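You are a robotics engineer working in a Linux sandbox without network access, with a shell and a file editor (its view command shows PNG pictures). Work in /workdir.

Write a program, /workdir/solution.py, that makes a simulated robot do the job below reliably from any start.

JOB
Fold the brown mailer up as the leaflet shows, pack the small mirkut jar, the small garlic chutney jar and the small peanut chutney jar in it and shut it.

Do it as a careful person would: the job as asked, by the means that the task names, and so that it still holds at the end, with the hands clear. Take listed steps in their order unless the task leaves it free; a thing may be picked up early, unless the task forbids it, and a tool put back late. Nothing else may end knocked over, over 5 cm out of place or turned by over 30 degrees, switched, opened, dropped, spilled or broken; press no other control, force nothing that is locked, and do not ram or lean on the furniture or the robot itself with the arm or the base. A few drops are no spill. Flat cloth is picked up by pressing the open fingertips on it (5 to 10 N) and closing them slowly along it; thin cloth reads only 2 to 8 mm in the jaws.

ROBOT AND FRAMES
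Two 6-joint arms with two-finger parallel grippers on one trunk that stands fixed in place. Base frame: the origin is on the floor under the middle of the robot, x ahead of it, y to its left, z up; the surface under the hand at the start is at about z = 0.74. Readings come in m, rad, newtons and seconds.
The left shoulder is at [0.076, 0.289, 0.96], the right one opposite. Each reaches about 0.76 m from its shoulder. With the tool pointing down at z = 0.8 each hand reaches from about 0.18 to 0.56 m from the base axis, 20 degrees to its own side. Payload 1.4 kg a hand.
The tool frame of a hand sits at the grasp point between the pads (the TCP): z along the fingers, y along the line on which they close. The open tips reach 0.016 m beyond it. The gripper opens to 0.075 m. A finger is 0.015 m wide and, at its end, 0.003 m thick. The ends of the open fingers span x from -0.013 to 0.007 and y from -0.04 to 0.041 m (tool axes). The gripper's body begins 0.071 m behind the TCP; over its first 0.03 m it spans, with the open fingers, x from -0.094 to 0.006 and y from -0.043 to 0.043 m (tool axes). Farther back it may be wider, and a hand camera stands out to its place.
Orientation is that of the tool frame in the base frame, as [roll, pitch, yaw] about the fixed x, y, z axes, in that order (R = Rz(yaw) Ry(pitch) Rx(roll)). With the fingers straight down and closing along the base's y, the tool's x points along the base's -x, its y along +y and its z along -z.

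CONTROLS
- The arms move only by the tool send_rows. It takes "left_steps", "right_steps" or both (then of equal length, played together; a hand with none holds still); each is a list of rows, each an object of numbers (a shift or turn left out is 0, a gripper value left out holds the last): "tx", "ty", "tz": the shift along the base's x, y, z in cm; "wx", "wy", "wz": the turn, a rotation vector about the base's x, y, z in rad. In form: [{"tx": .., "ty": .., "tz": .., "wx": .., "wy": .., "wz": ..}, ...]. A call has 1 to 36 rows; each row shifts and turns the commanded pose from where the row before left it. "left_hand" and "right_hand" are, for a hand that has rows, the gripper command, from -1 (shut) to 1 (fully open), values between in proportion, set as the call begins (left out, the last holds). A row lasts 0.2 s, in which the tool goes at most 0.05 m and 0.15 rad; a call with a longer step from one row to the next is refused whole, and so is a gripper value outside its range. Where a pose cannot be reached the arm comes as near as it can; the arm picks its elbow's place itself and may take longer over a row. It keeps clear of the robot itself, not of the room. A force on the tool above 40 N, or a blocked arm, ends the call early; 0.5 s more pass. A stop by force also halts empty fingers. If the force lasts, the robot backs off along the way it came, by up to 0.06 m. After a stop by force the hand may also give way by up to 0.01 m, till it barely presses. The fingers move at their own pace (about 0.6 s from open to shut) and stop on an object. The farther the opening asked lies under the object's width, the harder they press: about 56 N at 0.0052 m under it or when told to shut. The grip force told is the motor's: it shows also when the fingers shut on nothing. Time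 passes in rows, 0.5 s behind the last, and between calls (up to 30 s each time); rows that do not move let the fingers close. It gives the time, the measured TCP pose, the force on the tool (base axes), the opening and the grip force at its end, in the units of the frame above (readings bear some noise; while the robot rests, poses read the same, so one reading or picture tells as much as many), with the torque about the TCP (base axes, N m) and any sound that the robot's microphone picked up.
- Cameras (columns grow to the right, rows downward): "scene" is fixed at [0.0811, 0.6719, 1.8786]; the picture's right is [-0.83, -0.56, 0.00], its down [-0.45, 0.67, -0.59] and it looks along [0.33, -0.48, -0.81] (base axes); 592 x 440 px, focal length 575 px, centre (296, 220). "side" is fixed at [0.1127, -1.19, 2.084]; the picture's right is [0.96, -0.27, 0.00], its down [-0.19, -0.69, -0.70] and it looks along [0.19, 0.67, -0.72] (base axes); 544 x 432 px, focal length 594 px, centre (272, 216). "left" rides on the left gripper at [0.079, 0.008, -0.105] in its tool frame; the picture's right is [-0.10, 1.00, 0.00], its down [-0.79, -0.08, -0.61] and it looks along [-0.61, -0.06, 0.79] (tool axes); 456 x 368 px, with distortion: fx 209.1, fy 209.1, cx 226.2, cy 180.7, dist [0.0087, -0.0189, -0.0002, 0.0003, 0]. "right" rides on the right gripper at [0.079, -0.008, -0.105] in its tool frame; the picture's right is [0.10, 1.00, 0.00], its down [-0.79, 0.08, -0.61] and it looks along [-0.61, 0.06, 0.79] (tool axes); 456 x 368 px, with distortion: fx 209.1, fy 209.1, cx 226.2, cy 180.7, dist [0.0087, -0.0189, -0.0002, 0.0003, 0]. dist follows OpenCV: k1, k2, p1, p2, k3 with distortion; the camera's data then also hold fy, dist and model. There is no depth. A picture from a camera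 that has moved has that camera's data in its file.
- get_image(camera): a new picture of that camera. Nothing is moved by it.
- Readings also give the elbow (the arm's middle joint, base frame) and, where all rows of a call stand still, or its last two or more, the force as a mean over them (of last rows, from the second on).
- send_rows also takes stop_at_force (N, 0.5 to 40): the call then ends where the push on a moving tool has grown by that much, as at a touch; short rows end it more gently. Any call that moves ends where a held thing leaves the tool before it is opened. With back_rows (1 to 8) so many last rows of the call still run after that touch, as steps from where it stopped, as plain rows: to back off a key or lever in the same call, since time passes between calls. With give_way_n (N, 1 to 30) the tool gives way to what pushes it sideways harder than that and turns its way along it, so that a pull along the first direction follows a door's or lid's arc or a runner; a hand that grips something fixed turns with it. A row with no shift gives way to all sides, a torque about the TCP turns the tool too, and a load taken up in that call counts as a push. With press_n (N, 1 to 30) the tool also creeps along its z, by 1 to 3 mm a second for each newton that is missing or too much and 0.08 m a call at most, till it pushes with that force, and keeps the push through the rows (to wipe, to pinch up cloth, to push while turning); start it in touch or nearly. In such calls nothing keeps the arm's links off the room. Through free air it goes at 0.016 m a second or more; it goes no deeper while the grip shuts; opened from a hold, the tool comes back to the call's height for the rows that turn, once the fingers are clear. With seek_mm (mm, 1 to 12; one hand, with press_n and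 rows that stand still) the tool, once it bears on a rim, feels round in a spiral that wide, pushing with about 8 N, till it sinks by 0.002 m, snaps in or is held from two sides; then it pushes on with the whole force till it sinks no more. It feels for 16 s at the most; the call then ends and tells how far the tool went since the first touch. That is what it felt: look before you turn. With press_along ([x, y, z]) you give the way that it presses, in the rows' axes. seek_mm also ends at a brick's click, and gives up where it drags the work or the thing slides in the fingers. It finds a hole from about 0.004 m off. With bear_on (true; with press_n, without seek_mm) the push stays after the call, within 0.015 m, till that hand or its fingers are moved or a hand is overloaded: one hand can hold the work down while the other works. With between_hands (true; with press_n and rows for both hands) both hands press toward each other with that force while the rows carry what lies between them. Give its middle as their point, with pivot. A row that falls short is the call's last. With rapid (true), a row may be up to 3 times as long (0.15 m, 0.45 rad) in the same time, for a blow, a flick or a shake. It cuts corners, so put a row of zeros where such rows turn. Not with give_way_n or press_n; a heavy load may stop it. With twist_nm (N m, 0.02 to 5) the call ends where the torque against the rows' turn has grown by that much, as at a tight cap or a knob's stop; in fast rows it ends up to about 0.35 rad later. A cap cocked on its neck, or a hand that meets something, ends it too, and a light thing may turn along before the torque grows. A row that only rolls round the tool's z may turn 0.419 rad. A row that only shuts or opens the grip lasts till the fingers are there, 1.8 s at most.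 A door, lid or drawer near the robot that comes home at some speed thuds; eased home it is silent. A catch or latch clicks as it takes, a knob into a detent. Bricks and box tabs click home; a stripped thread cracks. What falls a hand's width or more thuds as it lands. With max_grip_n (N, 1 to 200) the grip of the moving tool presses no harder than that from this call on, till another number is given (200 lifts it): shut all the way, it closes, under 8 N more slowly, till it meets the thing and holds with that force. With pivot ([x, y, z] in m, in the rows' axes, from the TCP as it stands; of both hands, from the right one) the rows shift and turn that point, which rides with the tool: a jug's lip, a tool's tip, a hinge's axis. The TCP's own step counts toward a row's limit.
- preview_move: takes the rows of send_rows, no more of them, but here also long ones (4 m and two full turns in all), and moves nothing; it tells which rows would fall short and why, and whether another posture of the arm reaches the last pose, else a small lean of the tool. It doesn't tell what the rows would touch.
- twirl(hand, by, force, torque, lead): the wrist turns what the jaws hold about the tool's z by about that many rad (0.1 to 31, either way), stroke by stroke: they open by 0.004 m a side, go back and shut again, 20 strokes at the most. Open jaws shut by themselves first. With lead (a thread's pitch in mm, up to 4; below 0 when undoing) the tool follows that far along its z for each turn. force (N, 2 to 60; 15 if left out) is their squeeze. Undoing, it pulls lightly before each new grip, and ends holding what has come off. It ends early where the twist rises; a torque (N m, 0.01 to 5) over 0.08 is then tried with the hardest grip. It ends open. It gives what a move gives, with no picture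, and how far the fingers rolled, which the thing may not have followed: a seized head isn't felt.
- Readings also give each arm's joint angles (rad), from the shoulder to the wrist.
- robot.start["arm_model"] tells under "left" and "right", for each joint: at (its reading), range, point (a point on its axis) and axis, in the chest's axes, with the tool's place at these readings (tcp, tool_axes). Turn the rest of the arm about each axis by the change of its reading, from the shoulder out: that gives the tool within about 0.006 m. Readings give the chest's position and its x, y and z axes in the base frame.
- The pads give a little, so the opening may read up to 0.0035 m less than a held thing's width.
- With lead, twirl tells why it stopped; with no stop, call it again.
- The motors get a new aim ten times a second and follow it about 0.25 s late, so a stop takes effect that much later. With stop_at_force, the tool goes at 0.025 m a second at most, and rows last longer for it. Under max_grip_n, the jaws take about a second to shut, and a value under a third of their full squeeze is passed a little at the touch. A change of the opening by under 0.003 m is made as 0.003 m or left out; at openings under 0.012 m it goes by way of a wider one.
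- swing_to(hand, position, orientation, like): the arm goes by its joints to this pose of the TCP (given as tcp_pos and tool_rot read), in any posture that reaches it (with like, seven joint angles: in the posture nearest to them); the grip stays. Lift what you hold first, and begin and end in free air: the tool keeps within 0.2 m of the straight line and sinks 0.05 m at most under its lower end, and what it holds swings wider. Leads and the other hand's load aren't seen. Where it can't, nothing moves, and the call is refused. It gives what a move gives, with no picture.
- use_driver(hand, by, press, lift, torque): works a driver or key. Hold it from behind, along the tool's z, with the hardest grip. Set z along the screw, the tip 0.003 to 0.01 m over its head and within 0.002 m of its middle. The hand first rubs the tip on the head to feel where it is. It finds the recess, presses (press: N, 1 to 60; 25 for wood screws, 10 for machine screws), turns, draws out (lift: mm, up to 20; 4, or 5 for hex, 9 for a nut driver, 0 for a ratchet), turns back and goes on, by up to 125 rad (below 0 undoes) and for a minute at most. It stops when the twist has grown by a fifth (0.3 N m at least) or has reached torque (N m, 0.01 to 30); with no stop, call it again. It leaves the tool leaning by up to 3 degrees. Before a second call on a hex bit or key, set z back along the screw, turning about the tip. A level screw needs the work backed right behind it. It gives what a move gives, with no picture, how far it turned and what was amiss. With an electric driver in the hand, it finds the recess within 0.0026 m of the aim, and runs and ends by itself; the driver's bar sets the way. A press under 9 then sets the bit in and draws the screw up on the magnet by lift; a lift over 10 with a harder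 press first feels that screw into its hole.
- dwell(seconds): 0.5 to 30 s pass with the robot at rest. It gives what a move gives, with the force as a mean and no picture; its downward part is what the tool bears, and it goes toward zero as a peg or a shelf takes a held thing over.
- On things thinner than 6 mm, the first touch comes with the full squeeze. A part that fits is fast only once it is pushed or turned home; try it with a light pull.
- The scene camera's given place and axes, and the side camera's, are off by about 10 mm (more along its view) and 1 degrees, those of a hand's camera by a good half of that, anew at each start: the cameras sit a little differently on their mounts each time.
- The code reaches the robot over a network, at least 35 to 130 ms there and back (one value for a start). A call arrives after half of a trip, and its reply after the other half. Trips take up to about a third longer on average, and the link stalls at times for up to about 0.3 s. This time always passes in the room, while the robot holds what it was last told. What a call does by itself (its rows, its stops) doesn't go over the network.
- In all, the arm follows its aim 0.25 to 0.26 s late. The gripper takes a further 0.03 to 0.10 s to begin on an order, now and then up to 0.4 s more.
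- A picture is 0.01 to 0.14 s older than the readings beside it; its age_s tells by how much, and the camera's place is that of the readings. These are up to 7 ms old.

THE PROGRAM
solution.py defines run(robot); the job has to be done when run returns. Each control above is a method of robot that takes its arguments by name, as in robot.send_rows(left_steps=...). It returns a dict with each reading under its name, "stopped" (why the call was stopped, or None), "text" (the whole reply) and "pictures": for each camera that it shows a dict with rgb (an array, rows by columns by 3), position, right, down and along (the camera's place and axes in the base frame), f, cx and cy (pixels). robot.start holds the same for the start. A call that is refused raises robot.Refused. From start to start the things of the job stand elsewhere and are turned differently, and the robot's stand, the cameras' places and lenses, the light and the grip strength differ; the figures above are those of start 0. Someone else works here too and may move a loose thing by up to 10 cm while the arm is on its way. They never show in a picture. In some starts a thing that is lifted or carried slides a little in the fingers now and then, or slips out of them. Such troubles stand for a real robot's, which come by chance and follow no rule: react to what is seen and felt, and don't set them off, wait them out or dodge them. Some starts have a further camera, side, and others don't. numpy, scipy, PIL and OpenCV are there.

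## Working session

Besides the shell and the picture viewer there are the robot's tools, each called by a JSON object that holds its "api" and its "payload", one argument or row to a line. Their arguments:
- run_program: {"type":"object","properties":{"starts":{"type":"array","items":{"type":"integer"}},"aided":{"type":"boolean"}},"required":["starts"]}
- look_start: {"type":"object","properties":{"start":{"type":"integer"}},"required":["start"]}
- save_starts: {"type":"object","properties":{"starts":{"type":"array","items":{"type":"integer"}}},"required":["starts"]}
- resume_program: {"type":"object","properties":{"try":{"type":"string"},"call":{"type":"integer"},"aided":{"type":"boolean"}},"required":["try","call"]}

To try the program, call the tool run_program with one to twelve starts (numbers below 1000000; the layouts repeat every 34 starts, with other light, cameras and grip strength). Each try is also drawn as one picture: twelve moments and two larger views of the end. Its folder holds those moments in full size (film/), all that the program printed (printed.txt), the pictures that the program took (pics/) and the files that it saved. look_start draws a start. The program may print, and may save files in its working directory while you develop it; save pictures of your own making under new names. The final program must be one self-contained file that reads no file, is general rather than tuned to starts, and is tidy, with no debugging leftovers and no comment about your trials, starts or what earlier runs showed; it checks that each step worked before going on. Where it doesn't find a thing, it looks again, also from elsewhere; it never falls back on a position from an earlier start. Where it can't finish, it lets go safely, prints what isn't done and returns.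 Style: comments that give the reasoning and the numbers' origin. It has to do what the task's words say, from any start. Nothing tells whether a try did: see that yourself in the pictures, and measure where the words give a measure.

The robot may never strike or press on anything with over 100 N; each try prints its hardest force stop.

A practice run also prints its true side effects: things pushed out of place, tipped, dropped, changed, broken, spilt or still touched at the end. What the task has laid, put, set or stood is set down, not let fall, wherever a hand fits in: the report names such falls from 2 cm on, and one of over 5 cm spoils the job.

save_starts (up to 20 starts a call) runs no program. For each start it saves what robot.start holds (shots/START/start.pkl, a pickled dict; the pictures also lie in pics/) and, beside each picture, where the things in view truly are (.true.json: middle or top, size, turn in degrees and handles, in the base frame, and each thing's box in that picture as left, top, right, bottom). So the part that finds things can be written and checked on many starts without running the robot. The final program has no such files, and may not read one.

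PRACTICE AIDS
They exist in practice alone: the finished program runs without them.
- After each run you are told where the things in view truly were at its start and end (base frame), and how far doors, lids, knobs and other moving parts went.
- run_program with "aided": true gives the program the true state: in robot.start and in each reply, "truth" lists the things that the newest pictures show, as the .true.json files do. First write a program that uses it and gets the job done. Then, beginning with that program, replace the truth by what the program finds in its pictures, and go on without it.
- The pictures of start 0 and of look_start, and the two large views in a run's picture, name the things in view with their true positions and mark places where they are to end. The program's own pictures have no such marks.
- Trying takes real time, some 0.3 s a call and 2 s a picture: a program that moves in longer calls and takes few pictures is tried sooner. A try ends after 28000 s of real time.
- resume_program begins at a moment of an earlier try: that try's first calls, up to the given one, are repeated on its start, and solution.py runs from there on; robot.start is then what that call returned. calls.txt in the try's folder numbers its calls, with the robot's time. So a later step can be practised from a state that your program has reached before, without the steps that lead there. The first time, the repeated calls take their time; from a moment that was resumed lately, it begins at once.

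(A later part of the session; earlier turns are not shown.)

```bash
cd /workdir; cat src/c_view.py src/e_setup.py; cat tools/dbg.py
```

```text
# ---------------------------------------------------------------- pictures

def sample(image, uv):
    """Bilinear samples of an image; NaN outside it."""
    grid = uv.reshape(-1, uv.shape[-2], 2).astype('f')
    values = cv2.remap(image, grid[..., 0], grid[..., 1], cv2.INTER_LINEAR,
                       borderMode=cv2.BORDER_CONSTANT, borderValue=(np.nan,) * 3)
    return values.reshape(uv.shape[:-1] + image.shape[2:])


def given_pose(picture):
    axes = np.column_stack([picture['right'], picture['down'], picture['along']])
    return pose(Rotation.from_matrix(axes).as_matrix(), picture['position'])


def peak(response, positions, width):
    """Strength and sub-sample position of each row's highest peak."""
    top = response.max(1)
    near = np.abs(np.arange(response.shape[1]) - response.argmax(1)[:, None]) < width
    weight = np.maximum(response - 0.5 * top[:, None], 0) * near
    return top, (weight * positions).sum(1) / (weight.sum(1) + 1e-9)


class View:
    """A picture with the best known pose of its camera."""

    def __init__(self, picture, T):
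        self.picture, self.T = picture, T
        self.rgb = cv2.GaussianBlur(picture['rgb'].astype('f'), (0, 0), 0.7)
        red, green, _ = cv2.split(self.rgb)
        # Red less green over brightness hardly depends on the light: about +0.1 on the
        # card, -0.1 on the table and 0 on the robot, the tray and the walls.
        self.warmth = (red - green) / (self.rgb.sum(-1) + 15)

    def project(self, points, T=None):
        cam = self.picture
        v = apply(inverse(self.T if T is None else T), points)
        depth = np.maximum(v[..., 2], 1e-4)
        a, b = v[..., 0] / depth, v[..., 1] / depth
        if 'dist' in cam:
            k1, k2, p1, p2, k3 = cam['dist']
            r = np.minimum(a * a + b * b, 2.5)  # the lens model holds inside the picture only
            g = 1 + r * (k1 + r * (k2 + r * k3))
            a, b = a * g + 2 * p1 * a * b + p2 * (r + 2 * a * a), b * g + p1 * (r + 2 * b * b) + 2 * p2 * a * b
        uv = np.stack([cam['cx'] + cam['f'] * a, cam['cy'] + cam.get('fy', cam['f']) * b], -1)
        return np.clip(uv, -5000, 5000)

    def rays(self, uv):
        cam = self.picture
        K = np.array([[cam['f'], 0, cam['cx']], [0, cam.get('fy', cam['f']), cam['cy']], [0, 0, 1]], float)
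        flat = cv2.undistortPoints(np.array(uv, float).reshape(-1, 1, 2), K,
                                   np.array(cam.get('dist', [0] * 5), float))[:, 0]
        return unit(np.c_[flat, np.ones(len(flat))]) @ self.T[:3, :3].T

    def on_level(self, uv, z):
        """Where the rays through these pixels meet the level z."""
        rays = self.rays(uv)
        return self.T[:3, 3] + rays * ((z - self.T[2, 3]) / rays[:, 2])[:, None]

    def across(self, points, tangents, outward, T=None):
        """Pixels of edge points, and unit pixel normals that point to the outward side."""
        uv = self.project(points, T)
        t = self.project(points + 1e-4 * tangents, T) - uv
        n = np.c_[t[:, 1], -t[:, 0]] / (np.linalg.norm(t, axis=1)[:, None] + 1e-12)
        return uv, n * np.sign(((self.project(points + 1e-4 * outward, T) - uv) * n).sum(1))[:, None]


def search_blank(view, yaws=range(-180, 180, 4)):
    """Pose of the flat blank in one picture and the share of it that matched.

    The picture is drawn as a map of the table, and the die-cut is slid over that map:
    it should cover card, with table all round it.
    """
    cell, half = 0.005, 66  # 0.33 m either way holds the blank and its margin
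    xs, ys = np.arange(-0.1, 1.1, cell), np.arange(-0.6, 0.85, cell)
    ground = np.stack(np.broadcast_arrays(xs[None], ys[:, None], TABLE), -1)
    warmth = np.nan_to_num(sample(view.warmth, view.project(ground)))
    card = (ramp(warmth, 0.03, 0.06) * ramp(warmth, 0.20, 0.16)).astype('f')  # redder is wood
    table = ramp(warmth, -0.015, -0.045).astype('f')
    best = (-np.inf, None)
    for yaw in yaws:
        inside = np.zeros((2 * half + 1,) * 2, 'f')
        for panel in PANELS.values():
            corners = (panel.outline @ turn(Z, yaw).T)[:, :2] / cell + half
            cv2.fillPoly(inside, [np.round(corners * 16).astype('i')], 1, shift=4)
        margin = cv2.dilate(inside, np.ones((9, 9))) - inside
        score = (cv2.filter2D(card, -1, inside - 1.5 * margin, borderType=cv2.BORDER_CONSTANT)
                 + cv2.filter2D(table, -1, margin - 1.5 * inside, borderType=cv2.BORDER_CONSTANT))
        score /= inside.sum() + margin.sum()
        j, i = np.unravel_index(score.argmax(), score.shape)
        if score[j, i] > best[0]:
            best = (score[j, i], on_table(xs[i], ys[j], yaw))
    return best[1], best[0]


def sight_blank(view, box, T, reaches=(12, 8, 5, 3, 3)):
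    """Camera pose from the flat blank's outline, beginning at T.

    Returns the pose and the square root of its information matrix, or None if too
    little of the outline fits. reaches: how many pixels each round searches.
    """
    points, normals = apply(box, EDGE_POINTS), EDGE_NORMALS @ box[:3, :3].T
    # A near edge ends at the card's underside, a far edge at its upper side.
    points[:, 2] -= CARD / 2 * np.sign(((T[:3, 3] - points) * normals).sum(1))
    first, slack = T, np.diag(1 / np.r_[[0.02] * 3, [0.06] * 3] ** 2)
    for reach in reaches:
        uv, n = view.across(points, np.cross(Z, normals), normals, T)
        s = np.arange(-reach - 3, reach + 3.1, 0.5)
        v = sample(view.warmth, uv[:, None] + s[:, None] * n[:, None])
        step = np.where((v[:, :-12] > 0.04) & (v[:, 12:] < -0.02), v[:, 4:-8] - v[:, 8:-4], 0)
        strength, shift = peak(np.nan_to_num(step), s[6:-6], 5)
        ok = strength > 0.025
        if ok.sum() < 70:
            return None
        found = uv + shift[:, None] * n
        for _ in range(4):
            def misses(x):
                return ((view.project(points[ok], nudged(T, x)) - found[ok]) * n[ok]).sum(1)
            r = misses(np.zeros(6))
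            J, w = jacobian(misses, np.zeros(6), r), 1 / (1 + (5 * r / reach) ** 2)
            information = J.T @ (J * w[:, None]) + slack
            T = nudged(T, -np.linalg.solve(information, J.T @ (w * r) + slack @ offset(T, first)))
    if np.mean(np.abs(r) < 1) < 0.75:
        return None
    # Edges are good to about 0.6 px; the joints' play adds some 0.3 mm and 2 mrad.
    spread = 0.36 * np.linalg.inv(information) + np.diag(np.r_[[3e-4] * 3, [2e-3] * 3] ** 2)
    return T, np.linalg.cholesky(np.linalg.inv(spread)).T


def finger_outline():
    """Points, tangents and outward directions of the open fingers' outline (tool frame),
    as the hand's camera sees it: up the pad's slanted edge, over the tip, down the back."""
    corners = np.array([mm(-38.1, 0, -30), mm(-5.9, 0, 16), mm(7.3, 0, 16),
                        mm(7.3, 2.7, 16), mm(7.3, 7.4, -11), mm(7.3, 16.9, -34)]) + MAX_GAP / 2 * Y
    rows = []
    for s in (1, -1):
        c = corners * [1, s, 1]
        for a, b, n, out in zip(c, c[1:], (12, 3, 2, 8, 12), (-s * Y, -s * Y, Z, s * Y, s * Y)):
            rows += [(a + t * (b - a), unit(b - a), out) for t in np.linspace(0, 1, n + 2)[1:-1]]
    return [np.array(column) for column in zip(*rows)]


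def sight_fingers(pictures, mount):
    """The camera's pose on the tool, from the dark open fingers in its own pictures.

    The mean of several pictures blurs all but the fingers. mount is the given pose,
    which is good to about 5 mm and half a degree.
    """
    view = View(pictures[0], mount)
    points, tangents, outward = finger_outline()
    mean = np.mean([p['rgb'] for p in pictures], 0).astype('f')
    light = np.log(cv2.GaussianBlur(mean, (0, 0), 0.6).max(-1) + 10)
    soft = cv2.GaussianBlur(light, (0, 0), 1.0)
    shifts = np.stack(np.meshgrid(*[np.arange(-27, 28, 1.5)] * 2), -1).reshape(-1, 1, 2)
    best = (-np.inf, None)
    for closer in np.arange(-0.015, 0.016, 0.003):
        uv, n = view.across(points, tangents, outward, mount @ pose(p=closer * Z))
        contrast = sample(soft, shifts + uv + 2.5 * n) - sample(soft, shifts + uv - 2.5 * n)
        score = np.nansum(np.clip(contrast, -0.3, 0.4), 1)
        if score.max() > best[0]:
            sideways = -shifts[score.argmax(), 0] * (0.125 - closer) / view.picture['f']  # fingers at 0.125 m
            best = (score.max(), np.r_[mount[:3, :3] @ np.r_[sideways, closer], 0, 0, 0])
    x = best[1]
    for reach in (5, 3, 2):
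        uv, n = view.across(points, tangents, outward, nudged(mount, x))
        s = np.arange(-reach - 1, reach + 1.1, 0.25)
        v = np.exp(sample(light, uv[:, None] + s[:, None] * n[:, None]))
        strength, shift = peak(np.nan_to_num((v[:, 8:] - v[:, :-8]) / v.mean(1)[:, None]), s[4:-4], 6)
        found, ok = uv + shift[:, None] * n, strength > 0.15
        x = least_squares(lambda x: np.r_[((view.project(points, nudged(mount, x)) - found) * n).sum(1) * ok / 0.4,
                                          x / np.r_[[0.005] * 3, [0.008] * 3]],
                          x, loss='soft_l1', x_scale=1e-3).x
    return nudged(mount, x)


# ---------------------------------------------------------------- finding the blank

def sign(arm):
    return 1 if arm.side == 'left' else -1


def parked(arm):
    """A high pose beside the work, clear of the other arm and of the cameras' view."""
    return hand((0.30, sign(arm) * 0.42, 0.97), heading=sign(arm) * 10)


def find_blank(rig):
    """The flat blank's pose by the fixed cameras, or None."""
    found = [search_blank(rig.look(camera)) for camera in rig.fixed]
    box, share = max(found, key=lambda f: f[1])
    return box if share > 0.35 else None


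def viewpoints(arm, box):
    """Poses from which the hand's camera sees most of the blank, with every joint in
    a different place each time, so that their errors can be told apart."""
    s, shoulder = sign(arm), arm.pivots[0]
    middle = apply(box, mm(30, 0, 0))
    bearing = np.degrees(np.arctan2(*(middle - shoulder)[1::-1]))
    far = np.clip(np.linalg.norm((middle - shoulder)[:2]), 0.30, 0.47)
    for swing, radius, height, heading, lean, spin in (
            (0, far - 0.06, 0.17, 0, 0, 0), (22, far + 0.0, 0.10, -70, 15, 0), (12, far + 0.03, 0.07, -30, 35, 70),
            (-3, far + 0.05, 0.10, 0, 25, -60), (-14, far - 0.03, 0.12, 30, 15, 20), (5, far - 0.12, 0.09, -10, 10, 0)):
        angle = np.radians(bearing + s * swing)
        point = np.r_[shoulder[:2] + radius * np.array([np.cos(angle), np.sin(angle)]), TABLE + height]
        yield hand(point, bearing + s * heading, lean, s * spin)


def calibrate_arm(rig, arm, box):
    """Sight the blank from several postures; the number of sightings that worked."""
    pictures = []
    for T in viewpoints(arm, box):
        if arm.command_for(T, arm.command_q)[2] > 0.03:
            continue
        rig.move({arm: T}, speed=0.22, hold=2, gaps={arm: MAX_GAP})
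        view = rig.look(arm.side)
        pictures.append(view.picture)
        begin = view.T
        if len(arm.sightings) < 2:  # still up to some 40 px off: match the whole shape first
            seen, _ = search_blank(view, yaw_of(box) + np.arange(-10, 11, 2))
            begin = box @ inverse(seen) @ view.T
        sighting = sight_blank(view, box, begin)
        if sighting:
            arm.sightings.append((arm.reading, arm.q, *sighting))
            arm.calibrate()
    arm.mount = sight_fingers(pictures, arm.mount)
    arm.calibrate()
    return len(arm.sightings)


def calibrate(rig):
    """Bring both arms and the fixed cameras into one frame, that of the flat blank."""
    rig.move({arm: parked(arm) for arm in rig.arms.values()}, speed=0.22, hold=1)
    box = find_blank(rig)
    for camera in rig.fixed:
        view = rig.look(camera)
        seen, _ = search_blank(view, yaw_of(box) + np.arange(-6, 7, 1.5))
        sighting = sight_blank(view, box, box @ inverse(seen) @ view.T)
        if sighting:
            rig.fixed[camera] = sighting[0]
    for arm in rig.arms.values():
        calibrate_arm(rig, arm, box)
        rig.move({arm: parked(arm)}, speed=0.22)
    return box


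# ---------------------------------------------------------------- DEV ONLY
import pickle, os, time
np.set_printoptions(precision=1,suppress=True,linewidth=200)
SH={'front wall':'F','back wall':'B','right front ear':'rfe','left front ear':'lfe','right back ear':'rbe','left back ear':'lbe','right outer wall':'rO','right wall top':'rT','right inner wall':'rI','left outer wall':'lO','left wall top':'lT','left inner wall':'lI','lid':'L','right lid wing':'rW','left lid wing':'lW','tuck flap':'T'}
LONG={'F':'front','B':'back','rfe':'right front ear','lfe':'left front ear','rbe':'right back ear','lbe':'left back ear','rO':'right outer','rT':'right rim','rI':'right inner','lO':'left outer','lT':'left rim','lI':'left inner','L':'lid','rW':'right wing','lW':'left wing','T':'tuck'}
class G: n=0; gauge=np.eye(4); ang={}; seen={}
_take=Rig.take
def take(self,reply):
    _take(self,reply)
    for t in reply.get('truth',[]): G.seen[t['name']]=t
    extra={k:v for k,v in reply.items() if not any(k.endswith(e) for e in ('stopped','so far','text','_pos','_rot','force','moment','_gap','angles','elbow','z of','position','axes','truth','pictures','arm_model')) and k!='t'}
    if extra: print('   extra',extra)
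    if reply.get('stopped'): print('   STOP',reply['stopped'])
Rig.take=take
def truth(rig): return {t['name']:t for t in rig.reply.get('truth',[])}
def true_box(rig):
    m=truth(rig).get('brown mailer') or G.seen['brown mailer']; return G.gauge@on_table(*m['centre'][:2],m['yaw']+90)
def true_angles(rig): return {LONG[v]:G.seen['brown mailer '+k]['now'] for k,v in SH.items() if 'brown mailer '+k in G.seen}
def say(rig,tag='',*arms,box=None):
    T=truth(rig); o=f"[{rig.reply['t']:.0f}] {tag}: "
    if 'brown mailer' in T: m=T['brown mailer']; o+=f"({m['centre'][0]*1e3:.0f},{m['centre'][1]*1e3:.0f},{m['centre'][2]*1e3-741:.0f}) y{m['yaw']+90:.0f} t{m['tilt']} "
    o+=' '.join(f"{v}{'=' if 'brown mailer '+k in T else '~'}{G.seen['brown mailer '+k]['now']:.0f}" for k,v in SH.items() if 'brown mailer '+k in G.seen and abs(G.seen['brown mailer '+k]['now'])>1.5 and v not in getattr(G,'hide',()))
    for a in arms:
        b=true_box(rig) if box is None else box; e=offset(a.aim,a.tool); Rb=b[:3,:3]
        o+=f"\n    {a.side[0]} tip{apply(inverse(b)@a.tool,[0,0,TIP])*1e3} lag{e[:3]@Rb*1e3}{np.degrees(e[3:]@Rb)} F{a.force@Rb} g{a.gap*1e3:.1f}"
    print(o)
def snap(rig,tag,cams=('scene','side','left','right'),box=None):
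    out={};Ts={}
    for c in cams:
        if c not in rig.fixed and c not in rig.arms: continue
        r=rig.robot.get_image(camera=c); out[c]=r['pictures'][c]; Ts[c]=rig.fixed[c] if c in rig.fixed else rig.arms[c].tool@rig.arms[c].mount
        if 'truth' in r:
            rig.reply['truth']=r['truth']
            for t in r['truth']: G.seen[t['name']]=t
    d=dict(pics=out,Ts=Ts,last={k:v for k,v in rig.reply.items() if k!='pictures'},tools={s:(a.tool,a.gap) for s,a in rig.arms.items()},gauge=G.gauge,ang=true_angles(rig))
    if box is not None: d['centre']=box[:3,3]+[0,0,.04]; d['box']=box
    elif G.seen: d['box']=true_box(rig)
    pickle.dump(d,open(f'snap_{G.n:02d}_{tag.replace(" ","_")}.pkl','wb')); G.n+=1
def startno(): return os.getcwd().split('start')[-1].split('_')[0]
def setup(robot):
    "calibrated rig, cached per start"
    robot=Counted(robot); rig=Rig(robot); rig.take(robot.start); f=f'/workdir/cache/cal{startno()}.pkl'
    if os.path.exists(f):
        box,rig.fixed,c=pickle.load(open(f,'rb'))
        for s,a in rig.arms.items(): a.errors,a.mount,a.sightings=c[s]
    else:
        box=calibrate(rig); data=(box,rig.fixed,{s:(a.errors,a.mount,a.sightings) for s,a in rig.arms.items()})
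        pickle.dump(data,open('cal.pkl','wb'))
        try: pickle.dump(data,open(f,'wb'))
        except OSError as e: print(e)
        for a in rig.arms.values(): print(a.side,len(a.sightings),np.degrees(a.errors[:6]),a.errors[6:9]*1e3,np.degrees(a.errors[9:]))
    if 'truth' in robot.start:
        m=[t for t in robot.start['truth'] if t['name']=='brown mailer'][0]; G.gauge=box@inverse(on_table(*m['centre'][:2],m['yaw']+90))
    return rig,box

_cf=Arm.command_for
def command_for(self,T,q):
    o=_cf(self,T,q); G.miss=max(getattr(G,'miss',0),o[2]); return o
Arm.command_for=command_for
_mv=Rig.move
def move(self,*a,**k):
    G.miss=0; o=_mv(self,*a,**k)
    if G.miss>0.002: print(f'   MISS {G.miss*1e3:.0f} mm')
    return o
Rig.move=move


# ---- collision cloud of a hand (tool frame) and arm
from scipy.spatial import cKDTree, ConvexHull
def _hull(P,step=.006):
    P=np.array(P,float)/1e3; out=[]
    for s in ConvexHull(P).simplices:
        a,b,c=P[s]; n=int(max(np.linalg.norm(b-a),np.linalg.norm(c-a),np.linalg.norm(c-b))/step)+1
        out+=[a+(b-a)*i/n+(c-a)*j/n for i in range(n+1) for j in range(n+1-i)]
    return np.unique(np.round(np.array(out)/.002),axis=0)*.002
_F=_hull([(x,y,z) for x0,x1,t,z in((-6,7,2.7,16),(-25,7,7.4,-11),(-41,7,17,-34),(-55,7,21,-46),(-94,7,23,-64)) for x in(x0,x1) for y in(0,t)])
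_c=[(np.cos(a),np.sin(a)) for a in np.arange(0,6.28,.524)]
_B=np.vstack([_hull([(x,y,z) for x in(-94,6) for y in(-45,45) for z in(-68,-101)]),_hull([(-44+34*c,34*s,z) for c,s in _c for z in(-101,-200)]),
   _hull([(x,y,z) for x in(72,98) for y in(-20,20) for z in(-97,-124)]),_hull([(x,y,z) for x in(0,80) for y in(-6,6) for z in(-110,-124)])])
def cloud(arm,T,gap,q=None):
    P=apply(T,np.vstack([_B,_F+[0,gap/2,0],(_F+[0,gap/2,0])*[1,-1,1]]))
    if q is not None:
        _,pv,ax=arm.chain(q); j4=apply(T,mm(-44,0,-166)); ex=[]
        for a,b,r in((pv[2],pv[3],.035),(pv[3],j4,.042)):
            u=unit(np.cross(b-a,[.3,.5,.8])); v=np.cross(unit(b-a),u)
            ex+=[a+(b-a)*t+r*(c*u+s*v) for t in np.linspace(-.1,1.1,16) for c,s in _c]
        out=-np.cross(ax[3],unit(j4-pv[3])); v=np.cross(out,ax[3])
        ex+=[j4+out*t+r*(c*ax[3]+s*v) for t,r in((.03,.038),(.045,.038),(.06,.038),(.075,.038),(.088,.038),(.1,.034),(.103,.018)) for c,s in _c]
        P=np.vstack([P,ex])
    return P
def deck(P): return np.maximum(P[:,0]-.15,P[:,2]-.845).min()
def clear(A,B): return cKDTree(A).query(B,distance_upper_bound=.2)[0].min()
_play=Rig.play
def play(self,plans,gaps,options):
    t0=time.process_time(); n=len(next(iter(plans.values()))); worst=(1,0); low=dk=1
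    if getattr(G,'check',True):
      for i in sorted(set(list(range(n-1,0,-4)))):
        C=[]
        for a in (self.left,self.right):
            c,q=plans[a][i] if a in plans else (a.command,a.command_q); C.append(cloud(a,c,gaps.get(a,a.gap),q))
            T=a.true(c,q); T[2,3]+=max(0,TABLE-apply(T,[0,0,TIP])[2]); low=min(low,apply(T,_B)[:,2].min()-TABLE)
        dk=min(dk,deck(C[0]),deck(C[1]))
        d,j=cKDTree(C[0][::3]).query(C[1][::3],distance_upper_bound=.2); k=d.argmin()
        if d[k]<worst[0]: worst=(d[k],i,*[apply(inverse((plans[a][i] if a in plans else (a.command,))[0]),P)*1e3 for a,P in((self.left,C[0][::3][j[k]]),(self.right,C[1][::3][k]))])
      if worst[0]<.008: print(f'   CLOSE hands {worst[0]*1e3:.0f} mm at row {worst[1]}/{n} l{worst[2].round()} r{worst[3].round()}')
      if dk<.01: print(f'   DECK {dk*1e3:.0f} mm')
      if low<.012: print(f'   LOW body {low*1e3:.0f} mm')
    o=_play(self,plans,gaps,options)
    G.log=getattr(G,'log',[])+[(a.side,a.command_q,a.q,a.force,np.array(self.reply[a.side+'_moment'])) for a in plans]; pickle.dump(G.log,open('log.pkl','wb'))
    return o
Rig.play=play

# ---- checkpoints: mark(job,'name') saves; resume('RUN','name') restores when run through resume_program
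class Counted:
    def __init__(s,r,n=0): s._r=r; G.calls=n; s.start=r.start; s.Refused=r.Refused
    def __getattr__(s,k):
        f=getattr(s._r,k)
        def g(*a,**kw): G.calls+=1; return f(*a,**kw)
        return g
def mark(rig,name,*state):
    d={k:v for k,v in vars(rig).items() if k not in('robot','arms','left','right')}
    pickle.dump((d,{s:vars(a) for s,a in rig.arms.items()},state,G.calls,G.gauge,G.seen),open(f'mark_{name}.pkl','wb')); print(f'== {name} call {G.calls}')
def restore(robot,run,name):
    import glob
    d,arms,state,n,G.gauge,G.seen=pickle.load(open(glob.glob(f'/workdir/runs/{run}_*/mark_{name}.pkl')[0],'rb'))
    rig=Rig.__new__(Rig); vars(rig).update(d); rig.arms={s:Arm.__new__(Arm) for s in arms}
    for s in arms: vars(rig.arms[s]).update(arms[s])
    for a in rig.arms.values(): a.trim=getattr(a,'trim',np.zeros(6)); a.limits[2,0]=.35
    rig.left,rig.right=rig.arms.values(); rig.robot=Counted(robot,n)
    if 'truth' in robot.start: rig.reply['truth']=robot.start['truth']
    return (rig,*state)
up=lambda T,z: pose(p=z*Z/1e3)@T
cs=lambda a:(np.cos(np.radians(a)),np.sin(np.radians(a)))

def _locate(self):
    self.box=true_box(self.rig); self.angles=true_angles(self.rig)
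Job.locate=_locate
Job.note=lambda self,tag,*arms: say(self.rig,tag,*arms,box=self.box)
def jmark(job,name): mark(job.rig,name,{k:v for k,v in vars(job).items() if k!='rig'})
def jrestore(robot,run,name):
    rig,d=restore(robot,run,name); job=Job.__new__(Job); vars(job).update(d); job.rig=rig; return job
def ang(rig,*k): a=true_angles(rig); return ' '.join(f"{n}={a[LONG[n]]:.1f}" for n in k if LONG[n] in a)

def _find_jar(self,name):
    t=G.seen[f'small {name} jar']; return apply(G.gauge,np.array(t['centre'])-[0,0,.022])
Job.find_jar=_find_jar
def jars(job):
    b=inverse(true_box(job.rig))@G.gauge
    print('   jars',[(apply(b,t['centre'])*1e3,t.get('tilt')) for k,t in G.seen.items() if k.endswith(' jar') and 'small' in k])

TRAY='F B rfe lfe rbe lbe rO rT rI lO lT lI'.split()
def sync(rig):
    "after a replay: provoke a stop so that command = measured pose"
    for k in range(6):
        r=rig.robot.send_rows(left_steps=[{'tz':.4}]*3,right_steps=[{'tz':.4,'tx':.1}]*3,stop_at_force=.5); rig.take(r)
        if r['stopped']: break
    for a in rig.arms.values(): a.resync()
```

```bash
cd /workdir; cat src/f_fold.py
```

```text
# ---------------------------------------------------------------- folding

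def cs(degrees):
    return np.cos(np.radians(degrees)), np.sin(np.radians(degrees))


def raised(T, height):
    return pose(p=mm(0, 0, height)) @ T


class Job:
    """The steps of the job. Places are given in mm in the mailer's frame."""

    def __init__(self, rig, box):
        self.rig, self.box, self.angles = rig, box, {}

    def at(self, point, heading=0, lean=0, spin=0, side=0, at=(0, 0, 16)):
        return self.box @ hand(mm(*point), heading, lean, spin, mm(*at), side)

    def push(self, arm, T, force, at=(0, 0, 16)):
        return arm.pushing(T, self.box[:3, :3] @ np.array(force, float), mm(*at))

    def hold_inside(self, arm, y=58):
        s = sign(arm)
        return self.at((10, s * y, 3), 0, 13, -s * 90, -s * 15)

    def hold_flap(self, arm):
        s = sign(arm)
        return self.at((0, s * 160, 3), side=-s * 28)

    def raise_front(self, seconds=12):
        rig, left, right = self.rig, self.rig.left, self.rig.right
        pad = (0, 27, 16)
        hold = self.at((105, 5, 3), 0, 10, 0, -30)

        def edge(x, z, lean=5):
            return self.at((x, -45, z), 0, lean, 90, 22, pad)

        def arc(angle, along, across, lean=5, radius=180):
            c, s = cs(angle)
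            return self.push(right, edge(56.5 - radius * c, radius * s + 2, lean),
                             (along * c + across * s, 1, across * c - along * s), pad)

        def gripped(bottom, front, at=(0, 0, 16)):
            point = (56.5 - 113 * cs(bottom)[0] - 32 * cs(front)[0], -45, 113 * cs(bottom)[1] + 32 * cs(front)[1])
            return self.at(point, 0, 90 - front, 90, 22, at)

        rig.swing({left: raised(hold, 50), right: edge(-135, 50)}, gaps={left: 0, right: 0.054})
        rig.move({left: raised(hold, 8), right: edge(-133, 10)}, speed=0.1)
        rig.move({left: hold, right: edge(-133, 2)}, speed=0.03)
        rig.move({left: self.push(left, hold, (-7, -5, -28)), right: arc(0, 0, -5)}, speed=0.06, hold=1)
        rig.move({right: [arc(*a) for a in ((0, 14, -6), (0, 14, -1), (5, 14, 1), (14, 14, 2.5), (25, 14, 3))]},
                 speed=0.06, hold=10)
        rig.move({right: [edge(-135, 80), edge(-138, 12, 18)]}, speed=0.12)
        rig.move({right: [edge(-138, 2, 18), arc(0, 0, -4, 18), arc(0, 8, -4, 18), arc(0, 8, -1, 18)]}, speed=0.05)
        rig.move({right: [arc(*a) for a in ((10, 8, 2, 20), (20, 7, 3, 25, 178), (30, 5, 3, 30, 175),
                                            (40, 2, 2, 35, 165), (50, 0, 1, 35, 150), (55, 0, 1, 35, 145))]}, speed=0.08)
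        self.note('lifted')
        rig.move({right: gripped(55, 55, (0, 12, 16))}, gaps={right: 0.024}, speed=0.05)
        rig.move({right: gripped(55, 55)}, gaps={right: 0}, max_grip_n=25, speed=0.02, hold=4)
        rig.move({right: [gripped(45, 75), gripped(35, 90), gripped(30, 100)]}, speed=0.08)
        inside = self.at((25, 15, 3), 0, 5, 0, -25)
        rig.move({left: [hold, raised(hold, 60)]})
        rig.move({right: [gripped(15, 100), gripped(0, 100)], left: [raised(hold, 70), raised(inside, 60)]}, speed=0.1)
        rig.move({left: raised(inside, 10)}, speed=0.1)
        rig.move({left: [inside, self.push(left, inside, (-2, -4, -18))]}, speed=0.04, hold=1)
        pad = (0, 15, 16)
        self.locate()

        def outside(angle, force, lean, radius=55, clear=1.5):
            c, s = cs(angle)
            T = self.at((-56.5 - radius * c - clear * s, -50, 1.5 + radius * s - clear * c), 0, lean, 90, 28, pad)
            return self.push(right, T, (0.8 * force * s, 0, force * c), pad)
        rig.move({right: outside(95, 0, 0, 42)}, speed=0.05, gaps={right: 0.03})
        rig.move({right: [outside(105, 2, 0), outside(125, 4, 5), outside(150, 13, 10)]}, speed=0.1)
        rig.dwell(seconds)
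        self.note('front held', right)
        rig.move({right: [outside(125, 0, 5), outside(100, 0, 0), outside(80, 0, 0, 52, 5), outside(80, 0, 0, 100, 5)]},
                 speed=0.12)
        self.note('front')

    def hook(self, angle, heading, lean, y=83):
        c, s = cs(angle)
        return self.at((56.5 + 214 * c + 7 * s, y, 214 * s - 7 * c), heading, lean, 90, at=(0, 0, -14))

    def raise_back(self, seconds=12):
        rig, left, right, hook = self.rig, self.rig.left, self.rig.right, self.hook

        def roof(angle, radius, lean, spin, force=0):
            c, s = cs(angle)
            T = self.at((56.5 + radius * c + 1.5 * s, 52, 1.5 + radius * s - 1.5 * c), -85, lean, spin, at=(6, 0, 16))
            return self.push(left, T, (-0.8 * force * s, 0, force * c))
        hold = self.hold_flap(right)
        rig.move({right: [raised(hold, 90), raised(hold, 10)]}, gaps={right: 0})
        rig.move({right: [hold, self.push(right, hold, (0, 4, -18))],
                  left: [left.aim, self.at((25, 15, 3), 0, 5, 0, -25)]}, speed=0.04)
        rig.move({left: self.at((15, 60, 120), 0, 5, 0, -25)})
        rig.swing({left: raised(hook(13, -55, 68, 160), 90)})
        rig.move({left: [hook(13, -55, 68, 160), hook(13, -55, 68)]}, speed=0.1)
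        rig.move({left: [hook(*a) for a in ((25, -60, 75), (45, -68, 80), (60, -72, 80), (75, -75, 80), (90, -78, 80),
                                            (105, -80, 80), (118, -85, 72))]})
        self.note('hooked', left)
        down = [roof(126, 195, 50, 70), roof(130, 150, 38, 50, 2), roof(134, 110, 30, 45, 3), roof(138, 85, 25, 45, 4)]
        rig.move({left: down}, speed=0.12)
        self.note('slid', left)
        rig.move({left: roof(148, 84, 25, 45, 11)}, speed=0.08)
        rig.dwell(seconds)
        self.note('back held', left)
        rig.move({left: down[::-1] + [hook(118, -85, 72), hook(100, -80, 80), hook(80, -75, 80), hook(80, -75, 80, 170)]})
        rig.move({right: [hold, raised(hold, 80)], left: self.at((-10, 190, 200), -50, 50, 50)})
        self.note('back')

    def fold_back_ear(self, worker, holder):
        rig, s = self.rig, sign(worker)
        name = worker.side + ' back ear'

        def ear(angle, heading, lean, spin, clear, force=0, out=38, up=20):
            panel = self.box @ fold({'back': 84, name: angle})[name]
            T = hand(apply(panel, mm(56.5 + up, s * (95 + out), -clear)), yaw_of(self.box) - s * heading, lean, -s * spin)
            return worker.pushing(T, force * panel[:3, 2])
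        hold = self.hold_inside(holder)
        begin = min(0, self.angles.get(name, 0))
        beside = ear(begin, 80, 48, -88, 18, out=68, up=35)
        rig.swing({holder: raised(hold, 100), worker: pose(p=self.box[:3, :3] @ mm(-30, s * 30, 70)) @ beside},
                  gaps={holder: 0, worker: 0})
        rig.move({holder: raised(hold, 10), worker: beside}, speed=0.12)
        rig.move({holder: [hold, self.push(holder, hold, (0, s * 2, -20))],
                  worker: [beside, ear(begin, 80, 47, -82, 22, out=33, up=24)]}, speed=0.05)
        self.note('ready')
        rig.move({worker: [ear(*a, up=24) for a in ((20, 80, 47, -82, 8, 2, 34), (45, 76, 49, -84, 7, 2, 37),
                                                    (65, 60, 50, -85, 6, 2, 37))]}, speed=0.1, hold=3)
        self.note('hooked')
        rig.move({worker: [ear(45, 70, 49, -84, 10, out=42), self.at((15, s * 175, 30), -s * 70, 48, s * 84),
                           self.at((5, s * 175, 30), -s * 72, 44, -s * 10), ear(30, 75, 44, 12, 20, out=44)]})
        self.note('again')
        rig.move({worker: [ear(*a) for a in ((45, 68, 44, 18, 5, 2), (85, 58, 44, 28, 4, 2), (115, 59, 44, 26, 4, 2),
                                             (142, 60, 44, 25, 3, 2))]}, speed=0.1, hold=25)
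        self.note('ear held')
        rig.move({worker: [ear(100, 58, 44, 28, 10), ear(70, 58, 44, 28, 25), self.at((10, s * 170, 110), -s * 58, 35, -s * 20)]})
        rig.move({holder: [hold, raised(hold, 90)]})

    def fold_front_ear(self, worker, holder):
        rig, s = self.rig, sign(worker)
        name = worker.side + ' front ear'

        def ear(angle, twist=0, front=self.angles['front']):
            grasp = pose(np.column_stack([-s * Y, np.cross(X, -s * Y), X]) @ turn(Z, s * twist), mm(-106.5, s * 126, 1.5))
            return self.box @ fold({'front': front, name: angle})[name] @ grasp
        hold, begin = self.hold_flap(holder), self.angles.get(name, 0)
        first = ear(begin + 5, 25 - begin)
        rig.move({holder: [raised(hold, 90), raised(hold, 10)]})
        rig.swing({worker: raised(first, 60)}, gaps={worker: 0.045})
        rig.move({holder: [hold, self.push(holder, hold, (0, s * 4, -16))],
                  worker: [raised(first, 40), first]}, speed=0.05)
        rig.move({worker: ear(30)}, gaps={worker: 0}, max_grip_n=15, speed=0.03, hold=3)
        rig.move({worker: [ear(a) for a in range(40, 146, 15)]}, speed=0.1, hold=25)
        rig.move({worker: [ear(a) for a in (130, 115, 100)] + [ear(84, 0, 95), ear(82, 0, 88)]}, speed=0.1)
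        rig.grip({worker: 0.025})
        rig.move({worker: raised(ear(82, 0, 88), 60)}, speed=0.12)
        self.note('front ear')
        if worker is rig.left:
            self.nudge_back()
        rig.move({holder: [hold, raised(hold, 90)]}, speed=0.12)

    def nudge_back(self):
        rig, left, hook = self.rig, self.rig.left, self.hook
        aside = self.at((-10, 190, 200), -50, 50, 50)
        rig.move({left: [aside, hook(65, -72, 80, 170), hook(65, -72, 80), hook(85, -76, 80), hook(102, -80, 80),
                         hook(80, -75, 80), hook(80, -75, 80, 170), aside]}, gaps={left: 0})
        self.note('nudged')

    def lift_side(self, worker, holder):
        rig, s, gap = self.rig, sign(worker), 52
        hold = self.at((8, -s * 47, 3), 0, 13, s * 90, s * 24)
        pad = (0, s * gap / 2, 16)

        def outer(y, z, side, lean):
            return self.at((0, s * y, z), 0, lean, 0, -s * side, pad)

        def arc(angle, along, across, side=10, lean=3, radius=139):
            c, sine = cs(angle)
            return self.push(worker, outer(98.2 + radius * c, radius * sine + 2, side, lean),
                             (0, -s * (along * c + across * sine), across * c - along * sine), pad)
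        rig.swing({holder: raised(hold, 100), worker: outer(247, 70, 10, 3)}, gaps={holder: 0, worker: gap / 1000})
        rig.move({holder: raised(hold, 10), worker: outer(247, 10, 10, 3)}, speed=0.12)
        rig.move({holder: [hold, self.push(holder, hold, (0, s * 5, -24))], worker: [outer(246, 2, 10, 3), arc(0, 0, -4)]},
                 speed=0.04)
        rig.move({worker: [arc(0, 10, -5), arc(0, 10, -1), arc(5, 10, 1), arc(14, 10, 1.5, 14)]}, speed=0.06)
        self.note('a14')
        rig.move({worker: [arc(*a) for a in ((25, 8, 1.5, 20, 6), (37, 5, 1.5, 25, 10, 136), (50, 2, 1.5, 30, 15, 128),
                                             (70, 0, 1.5, 28, 22, 122), (90, 0, 2, 25, 24, 120))] + [outer(76, 114, 28, 24)]},
                 speed=0.1, hold=3)
        self.note('swept', worker)
        rig.move({worker: [outer(110, 125, 25, 24), outer(150, 155, 15, 24), outer(255, 150, 5, 24), outer(255, 98, 5, 24)]})
        self.note('free')

    def roll_side(self, worker, holder):
        rig, s, clicks = self.rig, sign(worker), self.rig.clicks

        def inner(y, z, gap=52, inward=0, down=0, side=0, lean=42, x=30):
            pad = (0, -s * gap / 2, 16)
            return self.push(worker, self.at((x, s * y, z), 0, lean, 0, -s * side, pad), (0, -s * inward, -down), pad)
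        rig.move({worker: [inner(200, 100, lean=30, x=5), inner(120, 108, 52, 1, 0, 8, 36, 20), inner(75, 108, 52, 3, 1, 8),
                           inner(54, 90, 52, 3, 3, 5), inner(52, 72, 52, 2, 4), inner(53, 50, 52, 1, 3),
                           inner(55, 38, 52, 1, 2)]}, speed=0.1, hold=1)
        self.note('down', worker)
        rig.move({worker: [inner(67, 38, 34, 1, 1), inner(72, 38, 34, 0, 0)]}, speed=0.05, gaps={worker: 0.034}, max_grip_n=50)
        self.note('34', worker)
        rig.grip({worker: 0.011}, hold=6)
        self.note('closed', worker)

        def press(force, y=95):
            return self.push(worker, self.at((32, s * y, 19), 0, 44), (0, 0, -force), (0, 0, -64))
        rig.move({worker: [self.at((32, s * 95, 34), 0, 44), press(8)]}, speed=0.05)
        self.note('palm', worker)
        for force, squeeze in ((20, 14), (26, 18), (32, 25)):
            if rig.clicks >= clicks + 2:
                break
            rig.grip({worker: 0}, max_grip_n=squeeze, hold=6)
            self.note('squeezed', worker)
            rig.move({worker: press(force)}, speed=0.08, hold=1)
            self.note(f'press {force}', worker)
            rig.grip({worker: 0.014}, hold=4)
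            self.note('loose', worker)
        rig.move({worker: press(0)}, speed=0.1, gaps={worker: 0.03})
        hold = self.at((8, -s * 47, 3), 0, 13, s * 90, s * 24)
        rig.move({worker: [self.at((5, s * 95, 60), 0, 40), self.at((-20, s * 110, 120), 0, 25)], holder: [hold, raised(hold, 100)]})

    def pack_jar(self, name, y):
        rig, arm = self.rig, self.rig.right
        foot = self.find_jar(name)
        heading = np.degrees(np.arctan2(*(foot - arm.pivots[0])[1::-1]))
        lean = 27 if y > 0 else 22
        grasp = hand(foot + mm(0, 0, 18), heading, lean)

        def slot(y, z):
            foot = mm(2, y, 3 + z)
            return self.box @ about(foot, turn(Y, -6)) @ hand(foot + mm(0, 0, 18), 90, lean)
        rig.swing({arm: raised(grasp, 90)}, gaps={arm: MAX_GAP})
        rig.move({arm: raised(grasp, 45)}, speed=0.1)
        rig.settle(arm)
        rig.move({arm: grasp}, speed=0.08, hold=2)
        self.note('at jar', arm)
        rig.grip({arm: 0}, max_grip_n=35, hold=6)
        rig.carrying = True
        rig.move({arm: raised(grasp, 85)}, speed=0.1, hold=3)
        self.note('lifted', arm)
        rig.move({arm: [self.box @ pose(p=mm(-15, -110, 0)) @ inverse(self.box) @ slot(-50, 95), slot(y - 6, 95)]}, speed=0.15)
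        rig.move({arm: slot(y - 6, 75)}, speed=0.06)
        rig.settle(arm)
        rig.move({arm: [slot(y - 6, 6), slot(y, 5), slot(y, -1)]}, speed=0.06, hold=2)
        self.note('down', arm)
        rig.carrying = False
        rig.grip({arm: 0.056}, hold=3)
        rig.move({arm: [slot(y, 35), slot(y - 10, 90), self.box @ pose(p=mm(-15, -110, 0)) @ inverse(self.box) @ slot(-50, 95)]}, speed=0.1)

    def hold_side(self, arm):
        return self.at((-22, sign(arm) * 95, 52), 0, 50)

    def grip_side(self, arm):
        rig, hold = self.rig, self.hold_side(arm)
        rig.move({arm: raised(hold, 35)}, gaps={arm: 0.03}, speed=0.08)
        rig.settle(arm)
        rig.move({arm: hold}, speed=0.08)
        rig.grip({arm: 0}, max_grip_n=35, hold=5)

    def leave_side(self, arm):
        rig, hold = self.rig, self.hold_side(arm)
        rig.grip({arm: 0.03})
        rig.move({arm: [raised(hold, 30), self.at((-50, sign(arm) * 105, 110), 0, 42), self.at((-50, sign(arm) * 190, 140), 0, 42)]})

    def fold_wing(self, worker, holder):
        rig, s, gap = self.rig, sign(worker), 70

        def wing(angle, heading, clear, out=40):
            c, sine = cs(angle)
            return self.at((57.7 - out * sine + clear * c, s * (87.7 + out * c + clear * sine), 122), -s * heading, 66,
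                           at=(0, -s * gap / 2, 16))
        rig.swing({holder: raised(self.hold_side(holder), 50), worker: wing(0, 55, 0, 105)}, gaps={worker: gap / 1000})
        self.grip_side(holder)
        self.locate()
        self.note('held', holder)
        rig.move({worker: wing(0, 55, 30, 85)}, speed=0.1)
        rig.settle(worker)
        rig.move({worker: wing(0, 55, 30, 35)}, speed=0.1)
        rig.move({worker: [wing(20, 55, 8), wing(45, 55, 3), wing(90, 68, 0), wing(120, 75, 0), wing(145, 78, 0)]}, speed=0.08, hold=2)
        self.note('pushed', worker)
        rig.move({worker: self.at((53, s * 55, 122), -s * 78, 66)}, gaps={worker: 0}, max_grip_n=12, speed=0.04)
        for _ in range(10):
            if worker.gap < 0.0105:
                break
            rig.grip({worker: 0}, hold=1)
        self.note('squeezed', worker)
        rig.move({worker: [wing(130, 78, 0), wing(100, 70, 6)]}, gaps={worker: gap / 1000}, speed=0.06)
        rig.move({worker: [wing(70, 60, 10), wing(30, 55, 0, 100), self.at((-20, s * 200, 150), -s * 30, 50)]})
        self.note('wing')

    def fold_tuck(self):
        rig, left, right = self.rig, self.rig.left, self.rig.right

        def gripped(angle, back=0):
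            R = turn(Z, 35) @ np.column_stack([-X, Z, Y])
            return self.box @ fold({'back': 90, 'tuck': angle})['tuck'] @ pose(R, mm(265, -50, 1.5) - R @ mm(0, 0, 16 + back))

        def peg(angle, gap, force=0, clear=0, out=36):
            panel, pad = self.box @ fold({'back': 90, 'tuck': angle})['tuck'], mm(0, -gap / 2, 16)
            T = hand(apply(panel, mm(234 + out, 42, -clear)), yaw_of(self.box), 0, -90, pad, -32)
            return left.pushing(T, force * unit(panel[:3, 2] - Z), pad)
        aside = self.at((20, 130, 205), 0, 8, -90, -40)
        rig.swing({right: gripped(0, 60), left: aside}, gaps={right: 0.04, left: 0.05})
        rig.settle(right, left)
        rig.move({right: gripped(0)}, speed=0.08)
        rig.grip({right: 0}, max_grip_n=45, hold=6)
        self.note('tuck gripped', right)
        rig.move({right: [self.push(right, gripped(a), (0, 0, -3)) for a in (5, 30, 60, 86)]}, speed=0.08)
        self.note('twisted', right)
        rig.move({left: peg(90, 50, 0, 30)}, speed=0.12)
        rig.move({left: peg(90, 50, 5)}, speed=0.05)
        self.note('taken', left, right)
        rig.grip({right: 0.025}, hold=1)
        rig.move({right: [gripped(86, 20), gripped(80, 80)]}, speed=0.1)
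        self.note('handed over', left)
        rig.move({left: [peg(100, 50, 8), peg(120, 50, 9), peg(135, 50, 8)]}, speed=0.06, hold=1)
        self.note('pushed', left)
        rig.move({left: self.at((53, 42, 143), 0, 0, -90, -32)}, gaps={left: 0}, max_grip_n=20, speed=0.03, hold=5)
        self.note('squeezed', left)
        rig.dwell(12)
        self.note('held', left)
        rig.move({left: [peg(130, 60), peg(105, 60), peg(90, 60, 0, 20), aside]}, gaps={left: 0.06}, speed=0.08)
        self.note('tuck')

    def shut(self):
        rig, left, right = self.rig, self.rig.left, self.rig.right

        def front(x, z=30, y=0):
            return self.at((x, y, z), 65, 62, 82, at=(6, 0, 16))

        def lid(angle, lean, gap, force=0, clear=0, side=-42):
            panel, pad = self.box @ fold({'back': 90, 'lid': angle})['lid'], mm(0, gap / 2, 16)
            T = hand(apply(panel, mm(209, 12, -clear)), yaw_of(self.box), lean, -90, pad, side)
            return left.pushing(T, force * unit(panel[:3, 2] - 0.3 * Z), pad)
        rig.swing({right: front(-80, 70, -100), left: self.at((-20, 200, 150), -30, 50)}, gaps={right: 0, left: MAX_GAP})
        rig.move({right: [front(-75, 40, -40), front(-70)], left: [self.at((20, 170, 190), -10, 15, -70, -35), raised(lid(0, 5, 75, 0, 6), 55)]})
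        rig.settle(right, left)
        rig.move({right: front(-59), left: lid(0, 3, 75, 0, 6)}, speed=0.06)
        self.note('ready', left, right)
        rig.move({left: [lid(0, 3, 75, 3), lid(12, 3, 75, 4.5), lid(25, 3, 75, 4.5)]}, speed=0.08)
        rig.move({left: lid(40, 0, 52, 4.5)}, gaps={left: 0.052}, speed=0.06, hold=1)
        self.note('lowered', left, right)
        rig.move({left: lid(41, 0, 36, 4.5)}, gaps={left: 0.028}, max_grip_n=8, speed=0.025, hold=4)
        self.note('pinched', left)
        gap = 1000 * left.gap
        for a in (52, 60, 69):
            rig.move({left: lid(a, a - 45, gap, 5)}, speed=0.05, hold=1)
            self.note(f'lid {a}', left)
        rig.move({left: lid(72, 15, 55, 6), right: front(-75, 40, -100)}, gaps={left: 0.055}, speed=0.08)
        self.note('in', left)
        for force in (7, 13, 20):
            rig.move({left: lid(90, 5, 55, force, side=-25)}, speed=0.05, hold=2)
            self.note(f'pressed {force}', left)
        rig.move({left: [lid(90, 5, 55, side=-25), lid(90, 5, 55, 0, 80, -25)]}, speed=0.08, hold=5)
        self.note('released')

    def drag(self, goal):
        rig, arm = self.rig, self.rig.left
        middle = blend(self.box, goal, 0.5)
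        heading = np.degrees(np.arctan2(*(middle[:3, 3] - arm.pivots[0])[1::-1])) - yaw_of(middle)
        local = hand(mm(0, 0, 3), heading, 12)
        rig.swing({arm: raised(self.box @ local, 50)}, gaps={arm: MAX_GAP})
        rig.move({arm: raised(self.box @ local, 10)}, speed=0.1)
        rig.move({arm: arm.pushing(self.box @ local, -8 * Z)}, speed=0.04)
        rig.move({arm: [arm.pushing(blend(self.box, goal, t) @ local, -8 * Z) for t in (0.25, 0.5, 0.75, 1)]}, speed=0.08, hold=3)
        self.note('dragged', arm)
        rig.move({arm: raised(goal @ local, 50)}, speed=0.1)

    def note(self, tag):
        pass
```

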